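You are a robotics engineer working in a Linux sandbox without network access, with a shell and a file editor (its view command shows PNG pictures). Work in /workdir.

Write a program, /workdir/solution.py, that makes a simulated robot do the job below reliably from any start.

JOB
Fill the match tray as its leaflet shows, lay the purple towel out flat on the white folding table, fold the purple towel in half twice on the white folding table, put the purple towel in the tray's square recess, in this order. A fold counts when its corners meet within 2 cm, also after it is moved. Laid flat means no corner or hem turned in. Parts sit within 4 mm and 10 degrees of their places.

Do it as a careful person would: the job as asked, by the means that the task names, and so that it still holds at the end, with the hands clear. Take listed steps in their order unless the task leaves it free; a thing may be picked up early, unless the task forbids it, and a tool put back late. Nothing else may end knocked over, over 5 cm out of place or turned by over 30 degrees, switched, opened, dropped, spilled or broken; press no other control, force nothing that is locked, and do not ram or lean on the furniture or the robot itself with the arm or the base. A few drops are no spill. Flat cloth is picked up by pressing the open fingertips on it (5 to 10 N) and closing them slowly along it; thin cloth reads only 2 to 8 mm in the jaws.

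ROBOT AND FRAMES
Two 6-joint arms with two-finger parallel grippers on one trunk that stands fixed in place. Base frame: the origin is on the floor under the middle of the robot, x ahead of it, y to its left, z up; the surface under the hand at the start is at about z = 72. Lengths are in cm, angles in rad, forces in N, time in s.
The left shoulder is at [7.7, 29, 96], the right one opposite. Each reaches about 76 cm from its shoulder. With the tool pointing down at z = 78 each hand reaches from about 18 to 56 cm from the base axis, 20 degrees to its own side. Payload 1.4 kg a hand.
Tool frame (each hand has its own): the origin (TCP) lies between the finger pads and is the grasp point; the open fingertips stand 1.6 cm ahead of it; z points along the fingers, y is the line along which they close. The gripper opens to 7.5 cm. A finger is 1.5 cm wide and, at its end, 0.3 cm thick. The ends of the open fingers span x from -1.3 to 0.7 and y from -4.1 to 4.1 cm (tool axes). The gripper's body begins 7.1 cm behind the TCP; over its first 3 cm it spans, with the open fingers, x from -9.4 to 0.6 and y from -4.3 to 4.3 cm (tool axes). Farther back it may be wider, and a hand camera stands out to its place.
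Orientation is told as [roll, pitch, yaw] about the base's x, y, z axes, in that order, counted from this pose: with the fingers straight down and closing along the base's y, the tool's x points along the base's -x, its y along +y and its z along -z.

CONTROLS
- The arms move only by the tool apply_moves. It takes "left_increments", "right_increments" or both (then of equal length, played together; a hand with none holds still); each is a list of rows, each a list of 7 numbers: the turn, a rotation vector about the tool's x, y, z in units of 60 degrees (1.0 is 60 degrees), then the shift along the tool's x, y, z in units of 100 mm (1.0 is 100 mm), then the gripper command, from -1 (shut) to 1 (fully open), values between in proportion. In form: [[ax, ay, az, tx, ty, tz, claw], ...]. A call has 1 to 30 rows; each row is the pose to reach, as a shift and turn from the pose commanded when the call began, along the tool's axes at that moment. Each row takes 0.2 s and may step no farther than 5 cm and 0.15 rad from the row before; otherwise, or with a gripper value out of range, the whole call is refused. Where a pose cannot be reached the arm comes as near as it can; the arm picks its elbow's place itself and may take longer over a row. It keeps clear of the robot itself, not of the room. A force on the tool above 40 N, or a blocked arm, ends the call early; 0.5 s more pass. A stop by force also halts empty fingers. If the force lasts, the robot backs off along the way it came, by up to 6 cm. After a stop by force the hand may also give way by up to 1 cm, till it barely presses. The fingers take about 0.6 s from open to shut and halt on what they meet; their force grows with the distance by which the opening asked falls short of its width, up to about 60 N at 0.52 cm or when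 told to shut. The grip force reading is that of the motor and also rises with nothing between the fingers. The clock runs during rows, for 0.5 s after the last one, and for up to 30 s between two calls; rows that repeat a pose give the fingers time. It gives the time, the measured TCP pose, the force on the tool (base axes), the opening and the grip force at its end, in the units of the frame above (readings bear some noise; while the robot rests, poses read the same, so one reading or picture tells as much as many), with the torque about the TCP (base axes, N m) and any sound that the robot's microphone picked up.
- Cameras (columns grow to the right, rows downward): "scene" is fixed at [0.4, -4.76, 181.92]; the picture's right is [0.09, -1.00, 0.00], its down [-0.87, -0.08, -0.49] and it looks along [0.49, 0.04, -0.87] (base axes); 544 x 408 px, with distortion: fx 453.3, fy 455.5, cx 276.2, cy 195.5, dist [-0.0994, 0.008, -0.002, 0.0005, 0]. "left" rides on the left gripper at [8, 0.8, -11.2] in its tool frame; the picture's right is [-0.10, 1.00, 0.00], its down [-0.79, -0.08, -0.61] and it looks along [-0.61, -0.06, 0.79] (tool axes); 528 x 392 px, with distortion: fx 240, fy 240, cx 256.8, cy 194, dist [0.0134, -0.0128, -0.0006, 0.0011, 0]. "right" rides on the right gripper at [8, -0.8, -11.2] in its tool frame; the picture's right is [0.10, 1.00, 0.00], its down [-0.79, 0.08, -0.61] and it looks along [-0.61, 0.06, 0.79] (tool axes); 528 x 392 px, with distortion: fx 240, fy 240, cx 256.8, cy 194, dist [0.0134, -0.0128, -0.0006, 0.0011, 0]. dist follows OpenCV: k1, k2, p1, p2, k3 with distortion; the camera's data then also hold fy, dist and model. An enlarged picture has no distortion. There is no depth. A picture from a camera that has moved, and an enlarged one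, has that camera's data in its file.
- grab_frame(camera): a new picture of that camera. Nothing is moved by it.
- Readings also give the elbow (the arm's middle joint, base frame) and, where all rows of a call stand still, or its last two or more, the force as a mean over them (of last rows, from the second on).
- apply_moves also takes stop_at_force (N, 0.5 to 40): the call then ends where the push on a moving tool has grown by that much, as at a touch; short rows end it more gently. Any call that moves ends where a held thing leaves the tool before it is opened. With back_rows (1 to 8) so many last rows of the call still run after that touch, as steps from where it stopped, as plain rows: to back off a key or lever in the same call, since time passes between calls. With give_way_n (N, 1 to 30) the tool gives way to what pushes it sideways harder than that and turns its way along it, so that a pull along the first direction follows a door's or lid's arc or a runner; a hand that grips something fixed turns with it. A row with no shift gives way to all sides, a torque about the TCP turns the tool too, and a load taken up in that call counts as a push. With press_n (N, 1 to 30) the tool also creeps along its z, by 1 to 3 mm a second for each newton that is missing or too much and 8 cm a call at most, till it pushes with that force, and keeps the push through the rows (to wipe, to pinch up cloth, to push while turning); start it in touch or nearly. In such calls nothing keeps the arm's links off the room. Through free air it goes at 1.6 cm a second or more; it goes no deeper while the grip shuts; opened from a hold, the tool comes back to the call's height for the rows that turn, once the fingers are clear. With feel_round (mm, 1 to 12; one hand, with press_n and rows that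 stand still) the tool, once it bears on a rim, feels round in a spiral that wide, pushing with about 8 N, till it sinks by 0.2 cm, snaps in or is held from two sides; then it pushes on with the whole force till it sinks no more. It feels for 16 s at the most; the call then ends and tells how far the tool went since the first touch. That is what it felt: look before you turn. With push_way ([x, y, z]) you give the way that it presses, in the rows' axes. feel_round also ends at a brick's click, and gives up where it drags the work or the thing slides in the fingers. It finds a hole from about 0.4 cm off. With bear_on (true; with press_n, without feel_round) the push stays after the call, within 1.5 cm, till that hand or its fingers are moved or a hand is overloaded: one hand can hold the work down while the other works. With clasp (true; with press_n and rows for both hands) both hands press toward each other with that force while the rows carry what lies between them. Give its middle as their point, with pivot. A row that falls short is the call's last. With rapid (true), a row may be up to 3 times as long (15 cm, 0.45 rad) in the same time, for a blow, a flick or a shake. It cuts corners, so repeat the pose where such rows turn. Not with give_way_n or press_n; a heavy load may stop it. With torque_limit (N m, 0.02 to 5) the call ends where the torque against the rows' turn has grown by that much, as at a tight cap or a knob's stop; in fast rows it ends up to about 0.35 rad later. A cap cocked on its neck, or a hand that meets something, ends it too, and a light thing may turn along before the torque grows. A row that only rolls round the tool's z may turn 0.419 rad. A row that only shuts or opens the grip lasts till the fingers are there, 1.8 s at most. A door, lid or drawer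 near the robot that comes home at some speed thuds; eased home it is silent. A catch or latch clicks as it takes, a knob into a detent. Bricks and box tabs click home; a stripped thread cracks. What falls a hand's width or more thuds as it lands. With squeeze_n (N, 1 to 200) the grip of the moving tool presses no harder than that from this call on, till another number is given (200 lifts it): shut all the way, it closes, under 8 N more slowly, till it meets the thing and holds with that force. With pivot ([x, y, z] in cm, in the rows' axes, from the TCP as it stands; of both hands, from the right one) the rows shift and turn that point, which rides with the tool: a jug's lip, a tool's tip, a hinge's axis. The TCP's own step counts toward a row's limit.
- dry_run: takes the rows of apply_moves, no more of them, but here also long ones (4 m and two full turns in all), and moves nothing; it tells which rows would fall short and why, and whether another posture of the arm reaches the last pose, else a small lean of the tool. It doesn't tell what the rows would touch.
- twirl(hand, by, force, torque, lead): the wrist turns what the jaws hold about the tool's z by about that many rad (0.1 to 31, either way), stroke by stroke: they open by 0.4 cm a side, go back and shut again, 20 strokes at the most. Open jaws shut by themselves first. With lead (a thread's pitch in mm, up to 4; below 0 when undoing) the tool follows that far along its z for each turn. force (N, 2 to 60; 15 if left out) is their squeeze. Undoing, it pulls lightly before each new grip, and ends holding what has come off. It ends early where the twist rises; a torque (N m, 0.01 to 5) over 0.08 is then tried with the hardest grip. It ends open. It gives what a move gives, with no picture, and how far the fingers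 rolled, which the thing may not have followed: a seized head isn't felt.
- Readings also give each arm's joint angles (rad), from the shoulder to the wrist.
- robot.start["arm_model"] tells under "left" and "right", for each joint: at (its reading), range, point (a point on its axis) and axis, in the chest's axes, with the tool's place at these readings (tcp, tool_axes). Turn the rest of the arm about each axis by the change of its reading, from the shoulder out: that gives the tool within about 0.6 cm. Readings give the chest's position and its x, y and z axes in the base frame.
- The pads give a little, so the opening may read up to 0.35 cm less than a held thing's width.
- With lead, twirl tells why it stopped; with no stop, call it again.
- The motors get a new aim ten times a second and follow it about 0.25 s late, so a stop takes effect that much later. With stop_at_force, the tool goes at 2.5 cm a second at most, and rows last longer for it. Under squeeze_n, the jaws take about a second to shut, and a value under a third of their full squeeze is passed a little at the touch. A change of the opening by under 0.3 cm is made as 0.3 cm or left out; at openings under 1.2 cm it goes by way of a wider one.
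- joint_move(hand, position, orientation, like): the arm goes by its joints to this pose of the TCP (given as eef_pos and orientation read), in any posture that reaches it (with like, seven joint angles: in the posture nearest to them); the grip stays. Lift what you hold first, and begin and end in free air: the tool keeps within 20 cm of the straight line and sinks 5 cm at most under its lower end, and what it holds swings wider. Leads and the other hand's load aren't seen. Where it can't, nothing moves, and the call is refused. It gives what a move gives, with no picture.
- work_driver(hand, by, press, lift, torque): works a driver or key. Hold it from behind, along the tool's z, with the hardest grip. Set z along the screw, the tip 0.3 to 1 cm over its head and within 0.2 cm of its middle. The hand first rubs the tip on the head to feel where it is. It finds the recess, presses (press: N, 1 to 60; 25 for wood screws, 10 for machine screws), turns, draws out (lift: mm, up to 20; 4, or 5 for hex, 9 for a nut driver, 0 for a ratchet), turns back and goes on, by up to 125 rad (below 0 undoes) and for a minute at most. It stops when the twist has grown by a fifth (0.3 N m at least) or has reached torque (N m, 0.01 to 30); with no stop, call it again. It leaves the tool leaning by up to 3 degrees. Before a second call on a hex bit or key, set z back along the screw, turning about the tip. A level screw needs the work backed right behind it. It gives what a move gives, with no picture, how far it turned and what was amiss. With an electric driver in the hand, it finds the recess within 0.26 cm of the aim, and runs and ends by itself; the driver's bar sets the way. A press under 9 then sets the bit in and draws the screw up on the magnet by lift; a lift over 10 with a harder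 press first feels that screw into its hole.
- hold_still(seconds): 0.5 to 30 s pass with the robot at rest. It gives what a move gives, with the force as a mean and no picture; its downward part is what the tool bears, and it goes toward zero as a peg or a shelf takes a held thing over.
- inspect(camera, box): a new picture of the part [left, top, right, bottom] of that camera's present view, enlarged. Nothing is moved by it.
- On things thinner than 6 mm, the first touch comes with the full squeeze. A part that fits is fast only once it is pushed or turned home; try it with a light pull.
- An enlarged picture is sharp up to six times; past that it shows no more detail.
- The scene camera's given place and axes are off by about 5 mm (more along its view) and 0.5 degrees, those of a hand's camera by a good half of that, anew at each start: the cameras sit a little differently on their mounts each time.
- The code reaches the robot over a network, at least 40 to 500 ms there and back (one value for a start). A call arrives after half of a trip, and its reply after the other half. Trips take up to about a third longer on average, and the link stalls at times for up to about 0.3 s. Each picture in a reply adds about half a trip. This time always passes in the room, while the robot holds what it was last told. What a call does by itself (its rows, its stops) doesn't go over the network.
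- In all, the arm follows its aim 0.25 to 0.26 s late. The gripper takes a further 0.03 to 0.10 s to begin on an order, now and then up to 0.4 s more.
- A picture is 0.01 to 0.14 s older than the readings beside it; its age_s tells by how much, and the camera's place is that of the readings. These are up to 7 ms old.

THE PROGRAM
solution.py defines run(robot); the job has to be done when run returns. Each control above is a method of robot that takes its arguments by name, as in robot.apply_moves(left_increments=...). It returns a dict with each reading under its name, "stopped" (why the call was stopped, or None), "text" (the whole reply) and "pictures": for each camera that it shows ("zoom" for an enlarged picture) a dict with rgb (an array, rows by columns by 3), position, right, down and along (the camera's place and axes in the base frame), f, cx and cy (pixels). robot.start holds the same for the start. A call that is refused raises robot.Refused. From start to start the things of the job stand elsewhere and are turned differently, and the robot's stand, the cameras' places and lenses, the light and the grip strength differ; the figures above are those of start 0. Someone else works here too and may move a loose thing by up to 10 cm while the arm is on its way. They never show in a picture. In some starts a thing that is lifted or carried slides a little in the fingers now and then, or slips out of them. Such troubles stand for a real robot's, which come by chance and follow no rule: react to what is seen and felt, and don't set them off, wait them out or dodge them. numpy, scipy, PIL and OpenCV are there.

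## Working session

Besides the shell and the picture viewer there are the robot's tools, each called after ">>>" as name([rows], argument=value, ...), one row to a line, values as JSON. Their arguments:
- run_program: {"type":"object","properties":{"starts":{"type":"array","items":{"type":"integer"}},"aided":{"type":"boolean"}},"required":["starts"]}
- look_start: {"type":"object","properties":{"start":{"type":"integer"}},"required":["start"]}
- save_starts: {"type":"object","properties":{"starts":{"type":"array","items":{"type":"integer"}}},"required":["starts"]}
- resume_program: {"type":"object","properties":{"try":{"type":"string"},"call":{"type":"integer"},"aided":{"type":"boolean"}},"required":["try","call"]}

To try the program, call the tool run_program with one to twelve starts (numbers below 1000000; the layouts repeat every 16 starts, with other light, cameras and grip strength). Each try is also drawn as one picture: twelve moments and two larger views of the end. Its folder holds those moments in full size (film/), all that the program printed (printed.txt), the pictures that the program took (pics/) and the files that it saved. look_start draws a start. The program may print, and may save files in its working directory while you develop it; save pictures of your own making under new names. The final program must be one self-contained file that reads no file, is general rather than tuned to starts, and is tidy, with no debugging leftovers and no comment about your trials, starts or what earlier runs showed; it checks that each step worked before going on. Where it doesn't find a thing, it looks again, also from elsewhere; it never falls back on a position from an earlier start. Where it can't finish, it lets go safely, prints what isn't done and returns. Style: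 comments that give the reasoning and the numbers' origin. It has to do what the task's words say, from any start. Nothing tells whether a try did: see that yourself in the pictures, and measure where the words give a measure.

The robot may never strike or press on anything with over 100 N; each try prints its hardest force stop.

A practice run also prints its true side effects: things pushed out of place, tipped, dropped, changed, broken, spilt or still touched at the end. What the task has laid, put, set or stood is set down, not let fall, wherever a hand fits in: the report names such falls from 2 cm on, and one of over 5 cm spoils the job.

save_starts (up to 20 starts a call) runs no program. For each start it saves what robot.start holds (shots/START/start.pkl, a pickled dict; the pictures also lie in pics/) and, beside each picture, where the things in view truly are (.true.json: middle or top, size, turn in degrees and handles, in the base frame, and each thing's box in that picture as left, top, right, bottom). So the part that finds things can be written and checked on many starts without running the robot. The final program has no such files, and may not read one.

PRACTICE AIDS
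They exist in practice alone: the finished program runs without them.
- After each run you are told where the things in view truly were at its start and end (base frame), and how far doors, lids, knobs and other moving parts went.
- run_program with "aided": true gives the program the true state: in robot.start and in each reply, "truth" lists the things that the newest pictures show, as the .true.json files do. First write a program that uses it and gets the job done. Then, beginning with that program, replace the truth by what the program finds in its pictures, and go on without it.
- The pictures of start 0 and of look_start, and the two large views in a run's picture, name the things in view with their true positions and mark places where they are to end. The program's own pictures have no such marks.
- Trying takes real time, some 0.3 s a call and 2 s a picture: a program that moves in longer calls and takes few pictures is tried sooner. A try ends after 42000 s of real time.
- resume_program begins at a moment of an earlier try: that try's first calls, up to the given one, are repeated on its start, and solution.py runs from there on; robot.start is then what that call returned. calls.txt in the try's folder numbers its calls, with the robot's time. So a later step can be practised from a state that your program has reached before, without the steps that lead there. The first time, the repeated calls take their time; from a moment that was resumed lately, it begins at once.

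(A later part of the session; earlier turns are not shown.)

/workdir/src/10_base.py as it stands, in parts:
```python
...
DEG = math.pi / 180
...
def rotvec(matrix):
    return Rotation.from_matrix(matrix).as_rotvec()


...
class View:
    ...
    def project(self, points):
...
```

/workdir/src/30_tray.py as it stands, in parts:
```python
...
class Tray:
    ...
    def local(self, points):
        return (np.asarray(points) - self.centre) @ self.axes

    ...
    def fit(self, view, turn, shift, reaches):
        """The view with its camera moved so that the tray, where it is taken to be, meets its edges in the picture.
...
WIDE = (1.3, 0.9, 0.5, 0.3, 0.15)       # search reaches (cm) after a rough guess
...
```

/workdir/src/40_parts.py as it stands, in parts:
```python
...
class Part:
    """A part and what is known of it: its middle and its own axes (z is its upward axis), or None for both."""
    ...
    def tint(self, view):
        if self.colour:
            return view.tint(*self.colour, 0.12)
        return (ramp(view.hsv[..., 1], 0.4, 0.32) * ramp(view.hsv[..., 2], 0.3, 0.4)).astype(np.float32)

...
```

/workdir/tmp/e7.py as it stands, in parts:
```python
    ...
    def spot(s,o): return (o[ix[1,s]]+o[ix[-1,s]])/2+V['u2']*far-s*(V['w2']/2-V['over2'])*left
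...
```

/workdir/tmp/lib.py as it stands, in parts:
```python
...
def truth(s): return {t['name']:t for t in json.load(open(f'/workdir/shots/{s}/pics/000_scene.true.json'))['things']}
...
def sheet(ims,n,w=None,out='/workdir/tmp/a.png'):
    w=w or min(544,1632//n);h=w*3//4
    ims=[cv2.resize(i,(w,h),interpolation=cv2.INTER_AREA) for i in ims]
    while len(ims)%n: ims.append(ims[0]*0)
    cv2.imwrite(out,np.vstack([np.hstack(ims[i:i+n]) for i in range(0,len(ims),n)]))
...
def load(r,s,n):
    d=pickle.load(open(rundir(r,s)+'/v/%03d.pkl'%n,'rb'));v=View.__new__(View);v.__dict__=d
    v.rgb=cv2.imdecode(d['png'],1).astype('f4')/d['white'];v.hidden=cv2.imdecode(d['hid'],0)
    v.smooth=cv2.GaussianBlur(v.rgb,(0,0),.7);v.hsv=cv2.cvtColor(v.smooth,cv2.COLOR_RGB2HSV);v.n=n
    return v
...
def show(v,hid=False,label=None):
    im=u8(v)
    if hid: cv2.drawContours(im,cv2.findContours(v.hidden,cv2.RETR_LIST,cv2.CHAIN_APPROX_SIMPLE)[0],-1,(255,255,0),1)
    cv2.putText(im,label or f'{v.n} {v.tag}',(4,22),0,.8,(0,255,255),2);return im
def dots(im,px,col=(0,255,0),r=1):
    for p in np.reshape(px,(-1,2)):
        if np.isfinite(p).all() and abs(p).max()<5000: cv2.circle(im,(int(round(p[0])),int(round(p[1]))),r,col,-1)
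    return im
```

View /workdir/tmp/a.png

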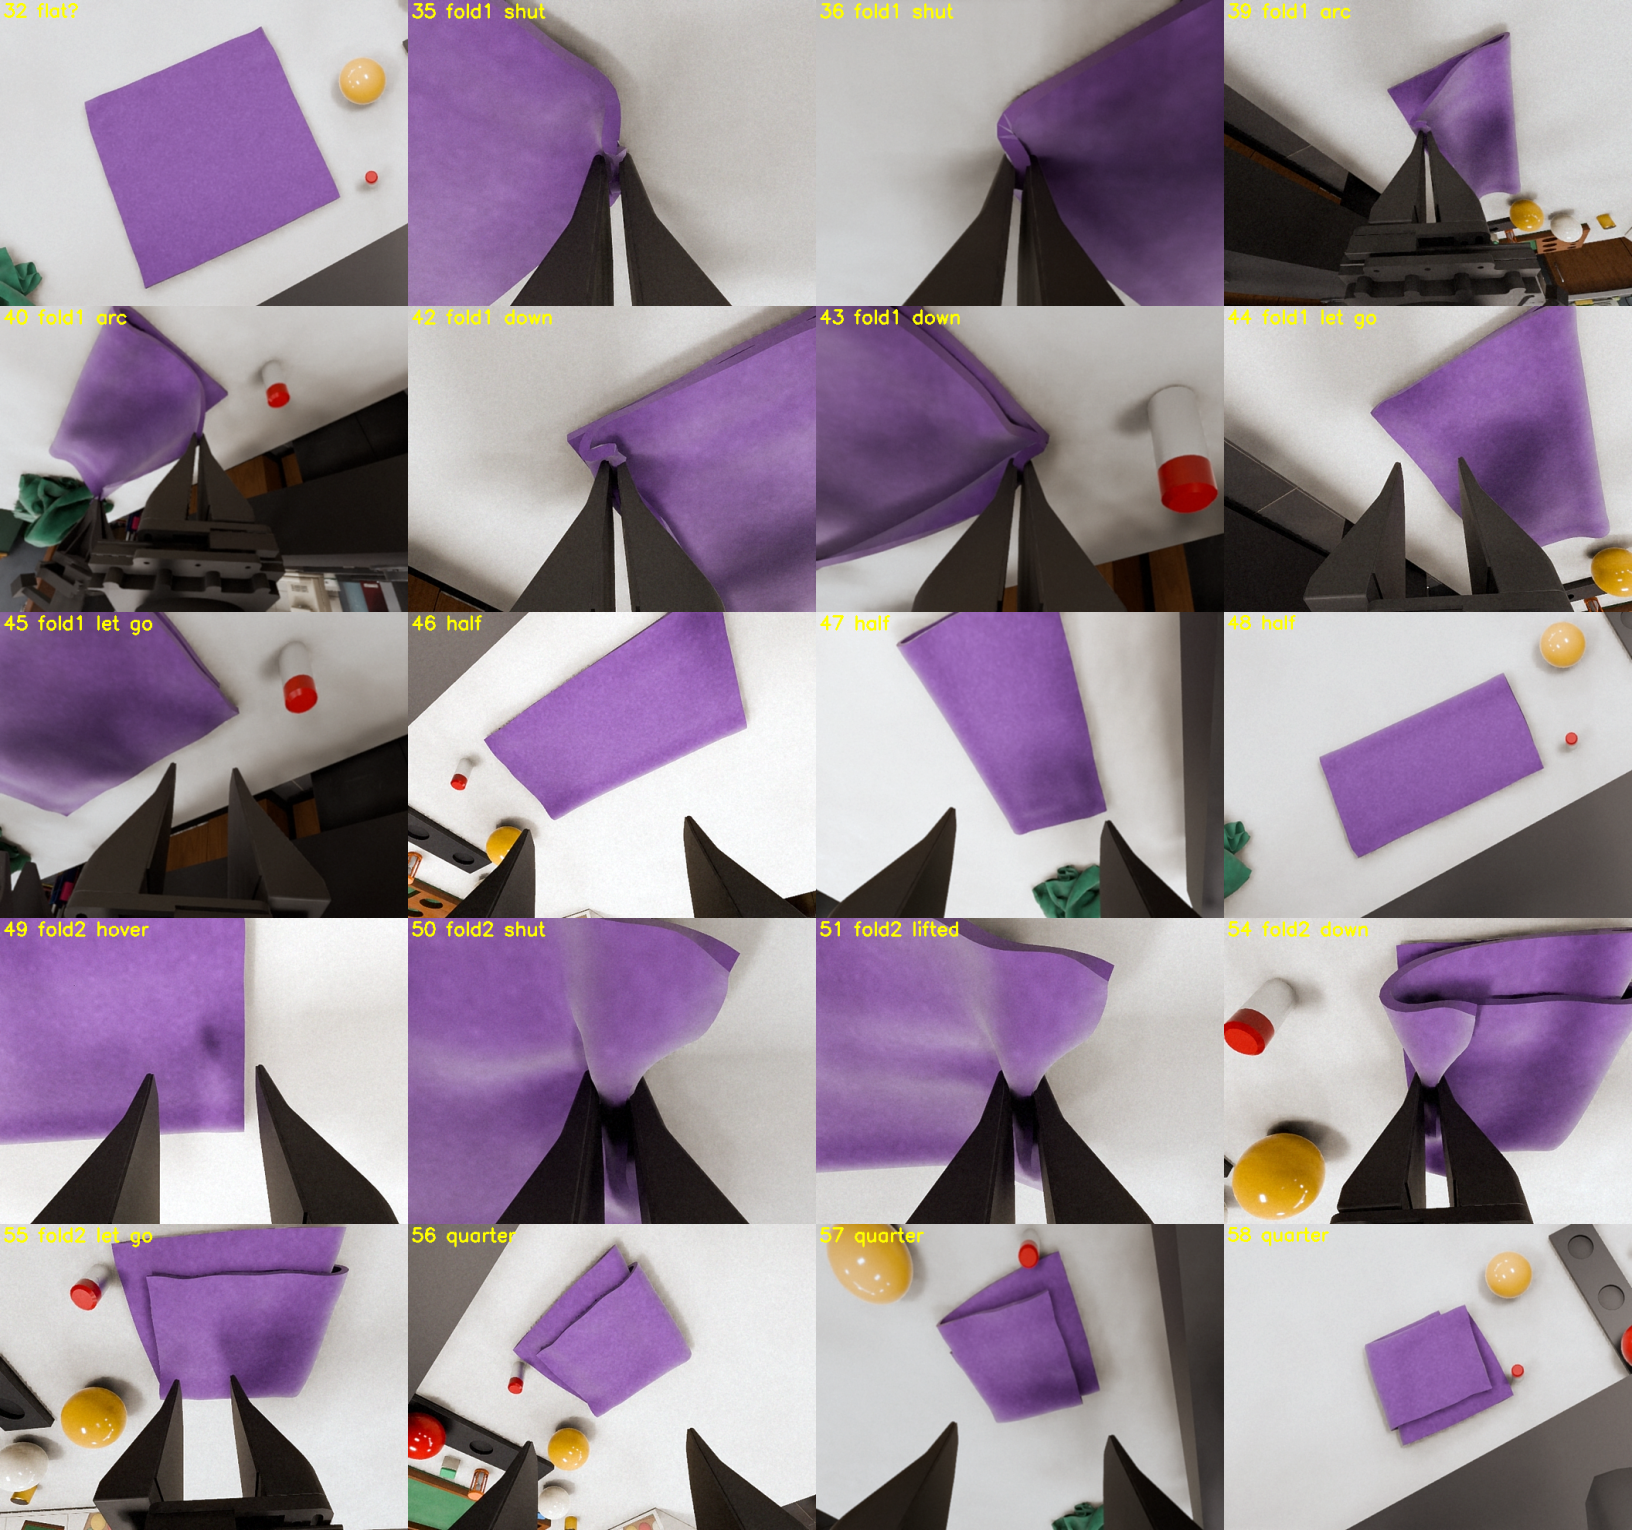

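```bash
cd /workdir
for s in 7 11; do echo "--- $s"; grep -v "^.*\] fit\|fingertips" runs/010_start$s/dev.txt | sed 's/np.float64//g; s/array//g' | cut -c1-230 | tail -22 | head -14; done; for s in 0 3 9 14; do echo "--- $s"; grep  "check_seated\|seat_in_pocket\|RAISED\|STOP" runs/010_start$s/dev.txt | sed 's/np.float64//g; s/array//g' | cut -c1-110 | head -24; done
```

```text
--- 7
[  56.3  138 p13] adjust tray [ 34.78 -34.53   0.  ] 0.371 (([ 1.24,  0.62,  0.79,  1.87,  1.44, -0.18]), ([  8.24,   0.79, -11.45])) (([ 0.91, -0.51,  0.18, -0.63, -0.28,  0.61]), ([  7.83,  -0.77, -11.15]))
[  67.6  163 p16] search [('white ball', (0.66), 0.8), ('red ball', (0.93), 0.9), ('yellow ball', (0.9), 0.8), ('blue chalk', (0.72), 1.1), ('green chalk', (0.71), 1.1), ('timer', (0.93), 0.9), ('pick', (0.83), 0.8), ('shaper', (0
[  67.6  164 p16] plan white ball cost 2.331 right take yaw/tilt -0.0 -30.0 seat put 0.371 15.0
[  72.5  178 p18]    pfit white ball q 1.0 d [0.   0.03 0.88]
[  72.5  178 p18] close_look True [18.93  4.75 75.96] vs truth [-0.67  0.65  0.86]
[  79.0  193 p18] take_part [-0.28  0.    0.63] gap 6.08
[  89.3  234 p20]    pfit white ball q 0.688 d [ 0.05  0.02 -0.06]
[  89.3  234 p20] check_seated True true off [ 0.    0.   -0.05] 43
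[  89.3  237 p20] plan fmt error TypeError("'NoneType' object is not subscriptable")
[ 137.4  389 p28] == heap open 0.43 top 76.7 own [[48.4, -4.5, 72.3], [53.3, -12.3, 72.4], [59.7, -11.2, 72.4], [58.3, 10.3, 72.8]] [('left', ([14.67, 54.05, 95.49]), 7.5), ('right', ([ 14.76, -54.16,  95.39]), 7.48)]
[ 137.4  389 p28] Traceback (most recent call last):
  File "solution.py", line 1820, in run
    try: fill_tray(table)
         ~~~~~~~~~^^^^^^^
--- 11
[  47.6  122 p12] adjust tray [ 35.2  -19.34   0.  ] 0.721 (([0.92, 0.24, 0.06, 0.32, 0.32, 3.37]), ([  8.23,   0.45, -11.3 ])) (([ 0.79, -0.2 , -0.32, -1.5 , -0.21,  1.17]), ([  8.3 ,  -0.97, -10.71]))
[  52.4  135 p14] search [('white ball', (0.68), 1.2), ('red ball', (0.98), 0.9), ('yellow ball', (0.96), 1.0), ('blue chalk', (0.89), 0.6), ('green chalk', (0.87), 0.6), ('timer', (0.9), 0.9), ('pick', (0.83), 0.9), ('shaper', (0
[  52.4  135 p14] plan white ball cost 0.172 right take yaw/tilt 45.0 15.0 seat put 30.721 15.0
[  60.7  154 p16]    pfit white ball q 0.75 d [-0.25 -0.1   0.97]
[  60.7  154 p16] close_look True [36.39  3.7  76.05] vs truth [0.29 0.9  0.25]
[  67.8  169 p16] take_part [-0.3   0.    0.44] gap 6.08
[  75.8  199 p18]    pfit white ball q 0.646 d [ 0.03  0.03 -0.03]
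[  75.8  199 p18] check_seated True true off [ 0.   -0.   -0.05] 1
[  75.8  201 p18] plan fmt error TypeError("'NoneType' object is not subscriptable")
[ 124.8  355 p26] == heap open 0.41 top 77.3 own [[48.3, 11.2, 72.4], [53.5, 3.4, 72.4], [59.7, 4.6, 72.3], [58.1, 24.6, 72.8]] [('left', ([14.79, 54.04, 95.5 ]), 7.5), ('right', ([ 14.93, -54.09,  95.45]), 7.49)]
[ 124.8  355 p26] Traceback (most recent call last):
  File "solution.py", line 1820, in run
    try: fill_tray(table)
         ~~~~~~~~~^^^^^^^
--- 0
[  81.0  215 p17] check_seated True true off [ 0.    0.   -0.05] 1
[ 114.5  332 p22] check_seated True true off [ 0.    0.   -0.05] 6
[ 138.1  417 p26] check_seated True true off [ 0.    0.   -0.05] 4
[ 165.8  512 p30] seat_in_pocket True [ 52.47 -22.38  75.38] F [-2.1 -1.1  0.5]
[ 168.4  521 p31] check_seated True true off [-0.1  -0.1  -0.05] 0
[ 195.6  616 p35] seat_in_pocket True [ 52.39 -27.01  75.38] F [-2.4  0.2  1.9]
[ 198.3  630 p36] check_seated True true off [ 0.1  -0.1  -0.05] 0
[ 226.8  740 p40] seat_in_pocket False [ 52.31 -30.59  77.44] F [-3.5  1.1  5.5]
[ 236.3  781 p42] seat_in_pocket False [ 52.35 -30.54  77.46] F [-3.2 -0.5  5.2]
[ 246.1  827 p44] seat_in_pocket False [ 52.25 -30.58  77.47] F [-3.2  0.8  4.5]
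[ 285.5  971 p48] seat_in_pocket False [ 52.28 -30.96  77.44] F [-3.2  0.6  3.9]
[ 295.5 1006 p50] seat_in_pocket False [ 52.29 -30.75  77.49] F [-3.6  0.3  3.8]
[ 305.2 1045 p52] seat_in_pocket False [ 52.28 -30.71  77.47] F [-3.7  0.6  4.2]
[ 342.7 1169 p56] seat_in_pocket False [ 52.29 -30.76  77.39] F [-3.4  0.   5. ]
[ 352.8 1213 p58] seat_in_pocket False [ 52.29 -30.49  77.41] F [-3.4 -0.5  4.9]
[ 362.5 1253 p60] seat_in_pocket False [ 52.25 -30.45  77.41] F [-3.8  0.3  5. ]
[ 398.6 1381 p64] seat_in_pocket True [ 52.42 -30.95  76.18] F [-2.8  0.   0.1]
[ 401.6 1391 p65] check_seated True true off [ 0.1 -0.   0. ] 0
[ 432.5 1506 p70] seat_in_pocket True [ 52.26 -34.85  75.98] F [-3.   0.3  1.3]
[ 435.2 1516 p71] check_seated True true off [0.1 0.1 0. ] 0
[ 462.6 1599 p75] seat_in_pocket False [ 52.16 -39.59  76.08] F [-4.3  0.8  4.7]
[ 472.4 1635 p77] seat_in_pocket True [ 51.99 -39.78  76.09] F [-2.9  0.8  3.4]
[ 475.0 1645 p78] check_seated False true off [0.1 0.1 0.5] 41
--- 3
[  75.1  201 p17] check_seated True true off [ 0.   -0.   -0.05] 6
[  94.5  275 p21] check_seated True true off [ 0.    0.   -0.05] 21
[ 113.4  348 p25] check_seated True true off [ 0.    0.   -0.05] 7
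[ 171.1  542 p31] seat_in_pocket True [ 48.44 -11.41  75.69] F [-2.  -1.1  0.9]
[ 173.2  549 p32] check_seated True true off [ 0.1  -0.   -0.05] 0
[ 192.9  614 p36] seat_in_pocket False [ 48.67 -16.26  76.39] F [-1.4 -0.8  6.9]
[ 201.0  656 p38] seat_in_pocket False [ 48.75 -16.29  76.4 ] F [-3.7 -1.5  7.4]
[ 209.0  699 p40] seat_in_pocket False [ 48.91 -16.26  76.38] F [-2.4 -0.7  6.3]
[ 234.1  801 p44] seat_in_pocket True [ 48.67 -15.92  75.72] F [-2.  -0.7  1. ]
[ 236.0  810 p45] check_seated True true off [ 0.   -0.   -0.05] 0
[ 292.7 1003 p51] seat_in_pocket False [ 48.87 -20.09  78.03] F [-4.4 -1.4  7.3]
[ 300.4 1034 p53] seat_in_pocket True [ 48.31 -20.17  76.7 ] F [-3.1 -0.1  2.9]
[ 302.9 1042 p54] check_seated True true off [ 0.1 -0.   0. ] 0
[ 326.1 1119 p58] seat_in_pocket True [ 48.45 -24.65  76.  ] F [-2.9 -0.1  1.8]
[ 328.2 1126 p59] check_seated True true off [0.1 0.  0. ] 0
[ 349.5 1205 p63] seat_in_pocket True [ 48.41 -28.49  75.48] F [-3.7  0.5  3.1]
[ 352.1 1216 p64] check_seated False true off [0.1 0.  0. ] 0
--- 9
[  75.8  201 p17] check_seated True true off [ 0.    0.   -0.05] 1
[ 108.2  300 p22] check_seated True true off [ 0.    0.   -0.05] 35
[ 129.9  385 p26] check_seated True true off [ 0.    0.   -0.05] 1
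[ 161.4  509 p31] seat_in_pocket True [ 53.81 -21.83  75.71] F [-0.6  0.1 -0.6]
[ 163.9  519 p32] check_seated True true off [-0.1  -0.1  -0.05] 0
[ 187.0  598 p36] seat_in_pocket True [ 53.89 -26.77  75.66] F [-2.7 -1.1  2.2]
[ 189.6  608 p37] check_seated True true off [ 0.1  -0.   -0.05] 0
[ 218.6  720 p42] seat_in_pocket False [ 53.78 -30.28  77.6 ] F [-3.8  0.1  3.8]
[ 229.1  773 p45] seat_in_pocket False [ 53.72 -30.22  77.61] F [-2.  -0.4  3.8]
[ 239.7  823 p48] seat_in_pocket False [ 53.68 -30.21  77.6 ] F [-3.6 -0.2  4. ]
[ 273.7  967 p52] seat_in_pocket False [ 53.88 -31.4   77.49] F [-3.3  0.5  3.7]
[ 282.4 1011 p54] seat_in_pocket False [ 53.75 -31.33  77.5 ] F [-2.8  0.2  3.5]
[ 291.1 1046 p56] seat_in_pocket True [ 53.79 -31.35  77.48] F [-2.7  0.1  2.7]
[ 293.6 1056 p57] check_seated False true off [0.1 0.9 0.1] 55
--- 14
[  93.4  253 p21] check_seated True true off [ 0.    0.   -0.05] 1
[ 112.2  326 p25] check_seated True true off [ 0.    0.   -0.05] 21
[ 134.3  406 p29] check_seated True true off [ 0.    0.   -0.05] 5
[ 157.5  495 p33] seat_in_pocket True [ 53.24 -24.31  75.68] F [-3.3  0.7  0.1]
[ 159.6  503 p34] check_seated True true off [ 0.1  -0.1  -0.05] 0
[ 180.5  567 p38] seat_in_pocket False [ 53.16 -29.12  76.53] F [-3.1 -0.6  6.6]
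[ 188.5  598 p40] seat_in_pocket False [ 52.95 -28.99  76.54] F [-3.7  0.5  6.8]
[ 196.5  636 p42] seat_in_pocket True [ 52.88 -28.85  75.4 ] F [-3.1  0.5  2.7]
[ 198.4  646 p43] check_seated True true off [ 0.1  -0.1  -0.05] 0
[ 219.7  736 p47] seat_in_pocket False [ 52.5  -32.81  77.85] F [-4.2  0.   5.5]
[ 227.3  773 p49] seat_in_pocket False [ 52.62 -32.83  77.85] F [-4.3  0.   6.5]
[ 234.8  810 p51] seat_in_pocket False [ 52.83 -32.63  77.84] F [-3.8 -0.5  6.3]
[ 259.1  915 p55] seat_in_pocket True [ 52.46 -33.15  76.72] F [-2.1  0.4  1. ]
[ 261.2  922 p56] check_seated True true off [ 0.1 -0.1  0. ] 0
[ 283.9  992 p60] seat_in_pocket True [ 52.32 -37.19  76.08] F [-1.7  0.   2.1]
[ 286.0  999 p61] check_seated True true off [ 0.1 -0.1  0. ] 0
[ 488.6 1531 p89] PLAY STOP fell short [('right', ([29.94,  8.4 , 94.4 ]), ([27.74, 10.27, 93.26]))]
[ 891.7 2597 p146] PLAY STOP fell short [('right', ([30.07,  8.66, 94.89]), ([27.74, 10.22, 93.27]))]
```

```bash
cd /workdir && for s in 0 3 9 14; do echo "--- $s"; grep  "aim\|seat_in_pocket\|take_part\|plan \|close_look" runs/010_start$s/dev.txt | sed 's/np.float64//g; s/array//g; s/  */ /g' | cut -c1-175 | grep -v ball | sed -n 8,33p; done
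```

```text
--- 0
[ 125.4 367 p24] take_part [-0.29 -0. 0.55] gap 6.08
[ 138.1 417 p26] plan blue chalk cost 0.455 right take yaw/tilt 32.031 8.0 seat put -1.546 8.0
[ 145.0 440 p28] close_look True [38.68 3.85 73.36] vs truth [-0.72 -0.15 0.06]
[ 154.2 464 p28] take_part [0.12 0. 1.98] gap 2.33
[ 160.0 491 p30] aim ('hold', ([ 0.2 , -0.06, 1.98]), 'lean', ([-7.07, 8.63]), 'off', ([-0.01, 0.01, 2.28])) true off [-0.2 0.1 2.55] F [ 1. 0.9 -1.4]
[ 165.8 512 p30] seat_in_pocket True [ 52.47 -22.38 75.38] F [-2.1 -1.1 0.5]
[ 168.4 521 p31] plan green chalk cost 0.657 right take yaw/tilt 22.422 15.0 seat put 88.58 15.0
[ 173.9 539 p33] close_look True [32.38 8.86 73.36] vs truth [-0.52 -0.04 0.06]
[ 183.1 560 p33] take_part [ 0.19 -0. 1.86] gap 2.34
[ 189.7 589 p35] aim ('hold', ([ 0.19, -0. , 1.86]), 'lean', ([-7.4 , 6.97]), 'off', ([-0.27, 0.06, 2.38])) true off [-0.3 -0.2 2.75] F [ 1.5 0.5 -0.3]
[ 195.6 616 p35] seat_in_pocket True [ 52.39 -27.01 75.38] F [-2.4 0.2 1.9]
[ 198.3 631 p36] plan timer cost 1.45 right take yaw/tilt 45.0 28.0 seat put -91.359 28.0
[ 203.4 649 p38] close_look True [44.7 11.98 74.51] vs truth [-0.3 0.18 0.01]
[ 211.3 672 p38] take_part [0.44 0. 2.1 ] gap 2.29
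[ 220.8 715 p40] aim ('hold', ([0.1 , 0.08, 2.03]), 'lean', ([ 5.9 , 11.21]), 'off', ([-0.15, -0.37, 2.85])) true off [-0.2 0.5 3.1] F [ 1.1 1.2 -0.9]
[ 226.8 740 p40] seat_in_pocket False [ 52.31 -30.59 77.44] F [-3.5 1.1 5.5]
[ 230.4 757 p42] aim ('hold', ([0.1 , 0.07, 2.05]), 'lean', ([ 6.17, 11.38]), 'off', ([-0.05, -0.4 , 2.94])) true off [-0.1 0.5 3.2] F [ 2.9 -0.3 -0.7]
[ 236.3 781 p42] seat_in_pocket False [ 52.35 -30.54 77.46] F [-3.2 -0.5 5.2]
[ 239.9 801 p44] aim ('hold', ([0.12, 0.06, 1.99]), 'lean', ([ 6.68, 10.82]), 'off', ([-0.3 , -0.3 , 2.94])) true off [-0.3 0.5 3.2] F [ 0.5 0.5 -0.6]
[ 246.1 827 p44] seat_in_pocket False [ 52.25 -30.58 77.47] F [-3.2 0.8 4.5]
[ 258.9 878 p44] plan timer cost 1.451 right take yaw/tilt 45.109 28.0 seat put -91.193 28.0
[ 260.6 887 p46] close_look True [44.65 11.81 74.51] vs truth [-0.05 0.11 0.01]
[ 269.5 912 p46] take_part [0.59 0. 2.09] gap 2.28
[ 279.3 951 p48] aim ('hold', ([0.23, 0.08, 2. ]), 'lean', ([ 6.43, 11.93]), 'off', ([ 0.04, -0.2 , 3.5 ])) true off [0. 0.7 3.8] F [3.2 1.2 0. ]
[ 285.5 971 p48] seat_in_pocket False [ 52.28 -30.96 77.44] F [-3.2 0.6 3.9]
[ 289.3 986 p50] aim ('hold', ([0.25, 0.07, 1.97]), 'lean', ([ 6.49, 11.46]), 'off', ([-0.13, -0.27, 3.09])) true off [-0.2 0.6 3.4] F [ 2.2 -0.2 0. ]
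--- 3
[ 127.3 391 p27] close_look True [16.95 -4.1 73.35] vs truth [-0.55 -0.1 0.05]
[ 132.0 406 p27] take_part [-0.42 -0. 1.81] gap 3.26
[ 139.4 436 p27] plan blue chalk cost 0.723 right take yaw/tilt 87.914 8.0 seat put 0.052 8.0
[ 153.7 479 p29] close_look True [34.49 -3.54 73.36] vs truth [-0.01 0.26 0.06]
[ 159.2 495 p29] take_part [ 0.08 -0. 1.8 ] gap 2.32
[ 166.1 522 p31] aim ('hold', ([ 0.14, -0.04, 1.8 ]), 'lean', ([-7.26, 7.5 ]), 'off', ([-0.05, 0.06, 2.34])) true off [-0.2 0.1 2.55] F [ 1.4 0.6 -0.7]
[ 171.1 542 p31] seat_in_pocket True [ 48.44 -11.41 75.69] F [-2. -1.1 0.9]
[ 173.2 549 p32] plan green chalk cost 2.324 right take yaw/tilt 41.88 22.0 seat put 89.784 22.0
[ 176.7 560 p34] close_look True [56.6 -2.33 73.36] vs truth [0.3 0.37 0.06]
[ 183.3 577 p34] take_part [ 0.19 -0. 1.67] gap 2.34
[ 188.0 594 p36] aim ('hold', ([0.09, 0. , 1.67]), 'lean', ([-9.26, 7.76]), 'off', ([0.06, 0.33, 2.65])) true off [ 0. -0. 2.85] F [ 0.7 0.1 -0.1]
[ 192.9 614 p36] seat_in_pocket False [ 48.67 -16.26 76.39] F [-1.4 -0.8 6.9]
[ 195.8 630 p38] aim ('hold', ([0.15, 0.01, 1.55]), 'lean', ([-10. , 7.81]), 'off', ([ 0.17, -0.05, 2.91])) true off [ 0.2 -0.3 3.05] F [-0.3 -0.1 0.5]
[ 201.0 656 p38] seat_in_pocket False [ 48.75 -16.29 76.4 ] F [-3.7 -1.5 7.4]
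[ 203.9 674 p40] aim ('hold', ([0.15, 0. , 1.56]), 'lean', ([-9.93, 7.79]), 'off', ([0.15, 0.09, 2.73])) true off [ 0.1 -0.2 2.85] F [0.8 0.1 0.2]
[ 209.0 699 p40] seat_in_pocket False [ 48.91 -16.26 76.38] F [-2.4 -0.7 6.3]
[ 216.8 731 p40] plan green chalk cost 2.686 right take yaw/tilt 41.891 28.0 seat put 0.054 28.0
[ 218.3 737 p42] close_look True [57.38 -2.57 73.36] vs truth [0.58 0.23 0.06]
[ 224.6 756 p42] take_part [0.49 0. 1.84] gap 2.32
[ 228.9 777 p44] aim ('hold', ([0.49, 0. , 1.84]), 'lean', ([-7.88, 7.62]), 'off', ([-0.08, 0.14, 2.56])) true off [-0.6 -0.1 2.55] F [ 0.8 -0.4 0.6]
[ 234.1 801 p44] seat_in_pocket True [ 48.67 -15.92 75.72] F [-2. -0.7 1. ]
[ 236.0 812 p45] plan timer cost 1.908 left take yaw/tilt -45.0 15.0 [34. -4. 74.5] put -47.121 15.0
[ 248.5 850 p47] close_look True [55.72 23.01 74.48] vs truth [-0.28 0.31 -0.02]
[ 254.9 880 p47] take_part [ 0.46 -0. 2.19] gap 2.24
[ 262.8 910 p47] plan timer cost 0.393 right take yaw/tilt 42.965 15.0 seat put -45.284 15.0
[ 275.5 948 p49] close_look True [34.04 -3.54 74.5 ] vs truth [ 0.14 0.26 -0. ]
--- 9
[ 118.1 335 p24] take_part [-0.27 -0. 0.5 ] gap 6.08
[ 129.9 385 p26] plan blue chalk cost 0.685 right take yaw/tilt 92.393 8.0 seat put -0.749 8.0
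[ 138.9 416 p28] close_look True [26.99 -9.97 73.36] vs truth [0.49 0.13 0.06]
[ 146.0 437 p28] take_part [ 0.13 -0. 1.83] gap 2.31
[ 154.1 475 p30] aim ('hold', ([ 0.15, -0.06, 2.18]), 'lean', ([-7.3 , 8.48]), 'off', ([0.11, 0.05, 2.02])) true off [-0.2 0.1 2.35] F [ 2.9 0.4 -1.4]
[ 156.0 484 p31] aim ('hold', ([ 0.15, -0.07, 2.18]), 'lean', ([-7.58, 7.75]), 'off', ([0.1 , 0.13, 2.8 ])) true off [-0.2 0.2 3.15] F [-1.1 0.7 0. ]
[ 161.4 509 p31] seat_in_pocket True [ 53.81 -21.83 75.71] F [-0.6 0.1 -0.6]
[ 163.9 519 p32] plan green chalk cost 0.669 right take yaw/tilt -10.47 15.0 seat put 89.237 15.0
[ 167.6 532 p34] close_look True [ 37.37 -14.89 73.35] vs truth [ 0.47 -0.09 0.05]
[ 173.4 548 p34] take_part [ 0.2 -0. 1.88] gap 2.31
[ 181.4 580 p36] aim ('hold', ([ 0.2 , -0. , 1.88]), 'lean', ([-7.54, 7.66]), 'off', ([0.01, 0.18, 2.64])) true off [0. 0.5 2.85] F [ 1.3 0.2 -1.3]
[ 187.0 598 p36] seat_in_pocket True [ 53.89 -26.77 75.66] F [-2.7 -1.1 2.2]
[ 189.6 608 p37] plan timer cost 1.709 right take yaw/tilt 45.0 28.0 seat put -90.581 28.0
[ 194.1 622 p39] close_look True [50.34 9.99 74.52] vs truth [0.94 0.39 0.02]
[ 202.1 647 p39] take_part [0.34 0. 1.99] gap 2.24
[ 211.1 682 p41] aim ('hold', ([0.34, 0. , 1.99]), 'lean', ([ 0.12, 10.76]), 'off', ([-0.36, -0.13, 2.43])) true off [-0.4 0.2 3. ] F [2. 0.7 0.2]
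[ 213.0 693 p42] aim ('hold', ([0.34, 0. , 1.99]), 'lean', ([ 0.24, 10.93]), 'off', ([-0.01, -0.05, 2.87])) true off [-0.1 0.3 3.4] F [-1.7 -0.9 -0.7]
[ 218.6 720 p42] seat_in_pocket False [ 53.78 -30.28 77.6 ] F [-3.8 0.1 3.8]
[ 221.7 737 p44] aim ('hold', ([0.34, 0. , 1.99]), 'lean', ([ 0.23, 10.84]), 'off', ([-0.39, -0.37, 2.52])) true off [-0.4 -0. 3.1] F [ 2.2 0.4 -0.3]
[ 223.7 747 p45] aim ('hold', ([0.34, 0. , 1.99]), 'lean', ([ 0.14, 11.05]), 'off', ([ 0. , -0.05, 2.78])) true off [-0.1 0.3 3.3] F [-2. -0.6 0.1]
[ 229.1 773 p45] seat_in_pocket False [ 53.72 -30.22 77.61] F [-2. -0.4 3.8]
[ 232.3 791 p47] aim ('hold', ([0.34, 0. , 1.99]), 'lean', ([ 0.18, 10.64]), 'off', ([-0.37, -0.27, 2.64])) true off [-0.4 0.1 3.2] F [ 1.7 0.1 -1. ]
[ 234.2 800 p48] aim ('hold', ([0.34, 0. , 1.99]), 'lean', ([ 0.05, 11.12]), 'off', ([0.1 , 0.09, 2.92])) true off [0. 0.4 3.5] F [-0.8 -1.4 0.8]
[ 239.7 823 p48] seat_in_pocket False [ 53.68 -30.21 77.6 ] F [-3.6 -0.2 4. ]
[ 251.9 875 p48] plan timer cost 1.877 right take yaw/tilt 44.863 34.0 seat put 89.231 34.0
[ 253.7 884 p50] close_look True [50.69 10.15 74.52] vs truth [1.19 0.35 0.02]
--- 14
[ 123.5 362 p27] take_part [-0.22 0. 0.53] gap 6.09
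[ 134.3 406 p29] plan blue chalk cost 0.501 right take yaw/tilt 49.063 8.0 seat put -3.813 8.0
[ 140.7 428 p31] close_look True [37.61 0.53 73.35] vs truth [ 1.01 -1.27 0.05]
[ 147.4 448 p31] take_part [ 0.36 -0. 2.07] gap 2.31
[ 152.5 474 p33] aim ('hold', ([0.36, 0.01, 2.07]), 'lean', ([-6.76, 8.51]), 'off', ([-0.06, 0.46, 2.29])) true off [-0.2 0.5 2.45] F [ 2.4 0. -0.2]
[ 157.5 495 p33] seat_in_pocket True [ 53.24 -24.31 75.68] F [-3.3 0.7 0.1]
[ 159.6 503 p34] plan green chalk cost 0.586 right take yaw/tilt 51.857 15.0 seat put 86.471 15.0
[ 164.0 515 p36] close_look True [ 28.88 -14.43 73.36] vs truth [ 0.18 -0.93 0.06]
[ 170.5 533 p36] take_part [0.15 0. 1.76] gap 2.31
[ 175.3 551 p38] aim ('hold', ([0.15, 0.06, 1.8 ]), 'lean', ([-8.81, 6.87]), 'off', ([-0.31, 0.24, 1.99])) true off [-0.2 0.1 2.05] F [-0.2 0.2 -0.2]
[ 180.5 567 p38] seat_in_pocket False [ 53.16 -29.12 76.53] F [-3.1 -0.6 6.6]
[ 183.4 578 p40] aim ('hold', ([0.15, 0. , 1.76]), 'lean', ([-6.85, 7.33]), 'off', ([-0.4 , 0.2 , 2.38])) true off [-0.4 0.1 2.45] F [ 1.5 -0.3 -1.3]
[ 188.5 598 p40] seat_in_pocket False [ 52.95 -28.99 76.54] F [-3.7 0.5 6.8]
[ 191.4 613 p42] aim ('hold', ([ 0.19, -0.06, 1.82]), 'lean', ([-10.93, 7.42]), 'off', ([-0.09, 0.35, 2.12])) true off [-0.1 0.3 2.15] F [ 0.4 -0.3 0.8]
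[ 196.5 636 p42] seat_in_pocket True [ 52.88 -28.85 75.4 ] F [-3.1 0.5 2.7]
[ 198.4 646 p43] plan timer cost 0.411 right take yaw/tilt 15.0 15.0 seat put -48.464 15.0
[ 203.0 662 p45] close_look True [ 51.83 -17.61 74.49] vs truth [ 0.03 -2.51 -0.01]
[ 209.7 685 p45] take_part [-0.18 -0. 1.86] gap 2.28
[ 214.7 711 p47] aim ('hold', ([-0.28, 0. , 1.96]), 'lean', ([ 1. , 10.22]), 'off', ([-0.35, -0.31, 2.18])) true off [-0.3 -0.4 2.2] F [ 2.6 0.6 -0.4]
[ 219.7 736 p47] seat_in_pocket False [ 52.5 -32.81 77.85] F [-4.2 0. 5.5]
[ 222.2 749 p49] aim ('hold', ([-0.24, 0.01, 1.91]), 'lean', ([ 0.97, 10.65]), 'off', ([-0.51, -0.19, 2.38])) true off [-0.4 -0.3 2.4] F [ 2.4 0. -1.2]
[ 227.3 773 p49] seat_in_pocket False [ 52.62 -32.83 77.85] F [-4.3 0. 6.5]
[ 229.8 786 p51] aim ('hold', ([-0.23, -0. , 1.89]), 'lean', ([ 1.12, 11.09]), 'off', ([-0.19, -0.2 , 2.1 ])) true off [-0.1 -0.3 2.1] F [ 2.8 -0.5 -0.2]
[ 234.8 810 p51] seat_in_pocket False [ 52.83 -32.63 77.84] F [-3.8 -0.5 6.3]
[ 243.0 847 p51] plan timer cost 0.409 right take yaw/tilt 15.013 15.0 seat put -48.67 15.0
[ 244.5 853 p53] close_look True [ 51.94 -17.8 74.49] vs truth [ 0.24 -2.7 -0.01]
```

```bash
cd /workdir && cat > tmp/q.py <<'E'
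exec(open('/workdir/tmp/lib.py').read())
sheet([show(load(10,s,n),label=f'{s}/{n}') for s,n in eval(sys.argv[1])],int(sys.argv[2]))
E
python3 tmp/q.py "[(0,39),(9,41),(14,46),(3,35),(0,76),(0,77),(3,62),(3,63),(9,56),(14,61),(14,62),(14,63)]" 4; grep -n "pfit\|fit " runs/010_start3/dev.txt | sed -n '/35[0-9]\.[0-9] /p' | cut -c1-150 | head; sed -n 1,14p runs/010_start14/dev.txt | cut -c1-220; grep "search\|close_look" runs/010_start14/dev.txt | tail -n +12 | head -8 | cut -c1-200
```

```text
126:[ 352.1 1216 p64] fit q 0.361 dc [ 0.03 -0.12  0.09] dR [ 0.05  0.01 -0.08]
127:[ 352.1 1216 p64]    pfit shaper q 0.226 d [ 0.08  0.15 -0.06]
[   4.8   16 p3] fit q 0.989 dc [ 1.74 -0.8   0.17] dR [0.29 0.89 0.42]
[   9.9   27 p4] fingertips left [-0.29 -0.02 -0.04 -0.06]
[  14.2   37 p5] fit q 1.0 dc [-1.34  4.77 -0.46] dR [-4.4  -2.24 -4.31]
[  16.5   44 p6] fit q 0.094 dc [ -2.1    1.12 -11.16] dR [-14.43  -3.77   3.87]
[  18.6   49 p7] fit q 0.867 dc [-7.75  4.99  0.35] dR [-3.29 -4.76  6.79]
[  22.2   60 p8] fit q 0.948 dc [-1.2   1.9  -1.05] dR [-3.36 -1.09  0.29]
[  37.4   94 p9] fingertips right [-0.3  -0.08  0.04 -0.03]
[  40.5  101 p10] fit q 0.996 dc [ 0.91  1.42 -0.16] dR [-2.65  1.54 -0.65]
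[  42.6  105 p11] fit q 0.994 dc [ 1.78  0.23 -0.24] dR [-0.7   1.82  0.31]
[  45.6  112 p12] fit q 1.0 dc [ 0.36  1.52 -0.63] dR [-2.12  0.07 -1.04]
[  45.6  113 p12] adjust tray [ 38.84 -31.95   0.  ] -3.48 (array([-2.19,  1.3 , -2.  , -3.53, -1.85,  1.83]), array([  7.78,   0.94, -10.69])) (array([-2.99,  0.3 , -0.21,  1.79, -2.34,  4.01]), array([  7.74,  -0.62, -
[  45.6  113 p12] fit q 0.3 dc [ 0.67 -0.5  -0.1 ] dR [ 0.45 -0.25 -2.55]
[  67.4  162 p16] search [('white ball', np.float64(0.77), 2.7), ('red ball', np.float64(0.95), 1.2), ('yellow ball', np.float64(0.81), 2.2), ('blue chalk', np.float64(0.87), 1.8), ('green chalk', np.float64(0.77), 0.8),
[  67.4  162 p16] plan white ball cost 0.444 right take yaw/tilt 30.0 8.0 seat put 11.52 15.0
[ 389.1 1264 p76] search [('shaper', 0.0, None)]
[ 410.0 1318 p80] search [('shaper', np.float64(0.83), 0.7)]
[ 425.4 1363 p82] close_look False None vs truth None
[ 524.9 1627 p95] search [('shaper', 0.0, None)]
[ 545.6 1676 p99] search [('shaper', np.float64(0.82), 0.8)]
[ 560.9 1715 p101] close_look False None vs truth None
[ 658.5 1946 p114] search [('shaper', 0.0, None)]
[ 679.1 2008 p118] search [('shaper', np.float64(0.83), 0.9)]
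```

View /workdir/tmp/a.png

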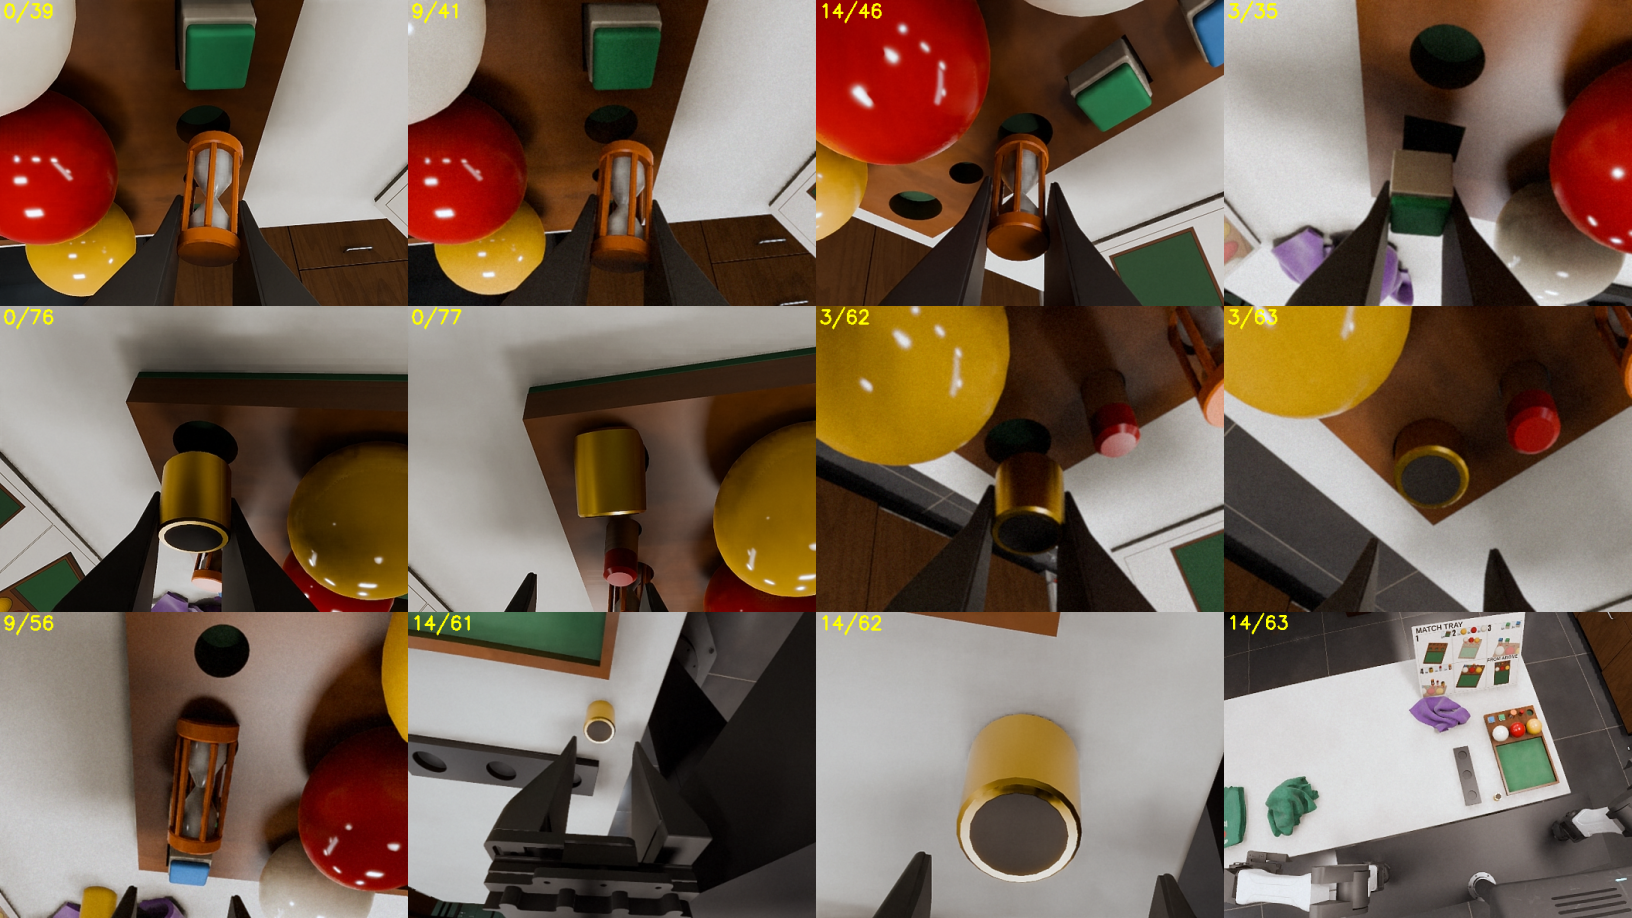

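```bash
cd /workdir && cat > tmp/q2.py <<'E'
exec(open('/workdir/tmp/lib.py').read())
ims=[]
T=truth(14)['wooden match tray'];tray=Tray(*T['centre'][:2],(T['yaw']+90)*DEG)
for n in (4,5,6,7):
    v=load(10,14,n);r=Tray.spot(v,tray);im=show(v)
    if r:
        f,q=r.fit(v,.08,2.,WIDE);print(n,r.centre,r.yaw/DEG,q,r.local(f.c),tray.local(v.c),rotvec(r.axes.T@f.R@v.R.T@tray.axes)/DEG, v.arms['left']['read'])
        e=r.EDGES[0]@r.axes.T+r.centre;dots(im,f.project(e))
    ims.append(im)
v=load(10,14,62);p=Part('shaper');t=p.tint(v);ims.append(cv2.cvtColor((t*255).astype('u1'),cv2.COLOR_GRAY2BGR))
v=load(10,3,63);t=p.tint(v);ims.append(cv2.cvtColor((t*255).astype('u1'),cv2.COLOR_GRAY2BGR))
sheet(ims,3)
E
python3 tmp/q2.py; grep -n "p6[1-3]\]" runs/010_start14/dev.txt | cut -c1-200
```

```text
4 [ 37.5 -23.9   0. ] -4.5 0.9971910112359551 [-11.87  22.17  95.09] [-11.04  23.48  95.55] [-4.33 -2.38 -0.89] [-1.04  0.75  1.13  0.62  0.01 -0.01]
5 [ 35.  -24.9   0. ] -44.5 0.07738095238095238 [-35.87  14.41  89.21] [-20.05  37.96  98.21] [-11.44  -5.92  45.1 ] [-1.05 -0.04  2.11  0.29  0.02 -0.02]
6 [ 38.  -22.9   0. ] 6.499999999999999 0.8666666666666667 [-2.34 43.47 98.37] [-1.66 44.71 98.02] [-3.6  -4.54 -0.78] [-0.57  0.25  1.74  0.58 -0.58  0.71]
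7 [ 40.  -26.4   0. ] 0.0 0.9478260869565217 [-21.45  13.77  93.84] [-20.36  14.88  94.88] [-3.37 -1.06 -0.8 ] [-1.22  0.99  0.73  0.9   0.35 -0.53]
115:[ 286.0  999 p61] fit q 0.75 dc [ 0.02 -0.06  0.02] dR [ 0.05 -0.07  0.02]
116:[ 286.0  999 p61]    pfit pick q 0.517 d [ 0.04  0.11 -0.14]
117:[ 286.0  999 p61] check_seated True true off [ 0.1 -0.1  0. ] 0
118:[ 286.0  999 p61] plan shaper cost 1.55 right take yaw/tilt 90.0 8.0 seat put -48.666 8.0
119:[ 291.0 1011 p63]    pfit shaper q 0.274 d [-0.08  0.85 -0.  ]
120:[ 291.0 1011 p63] close_look False None vs truth None
121:[ 291.0 1011 p63] take_part None gap 4.42
```

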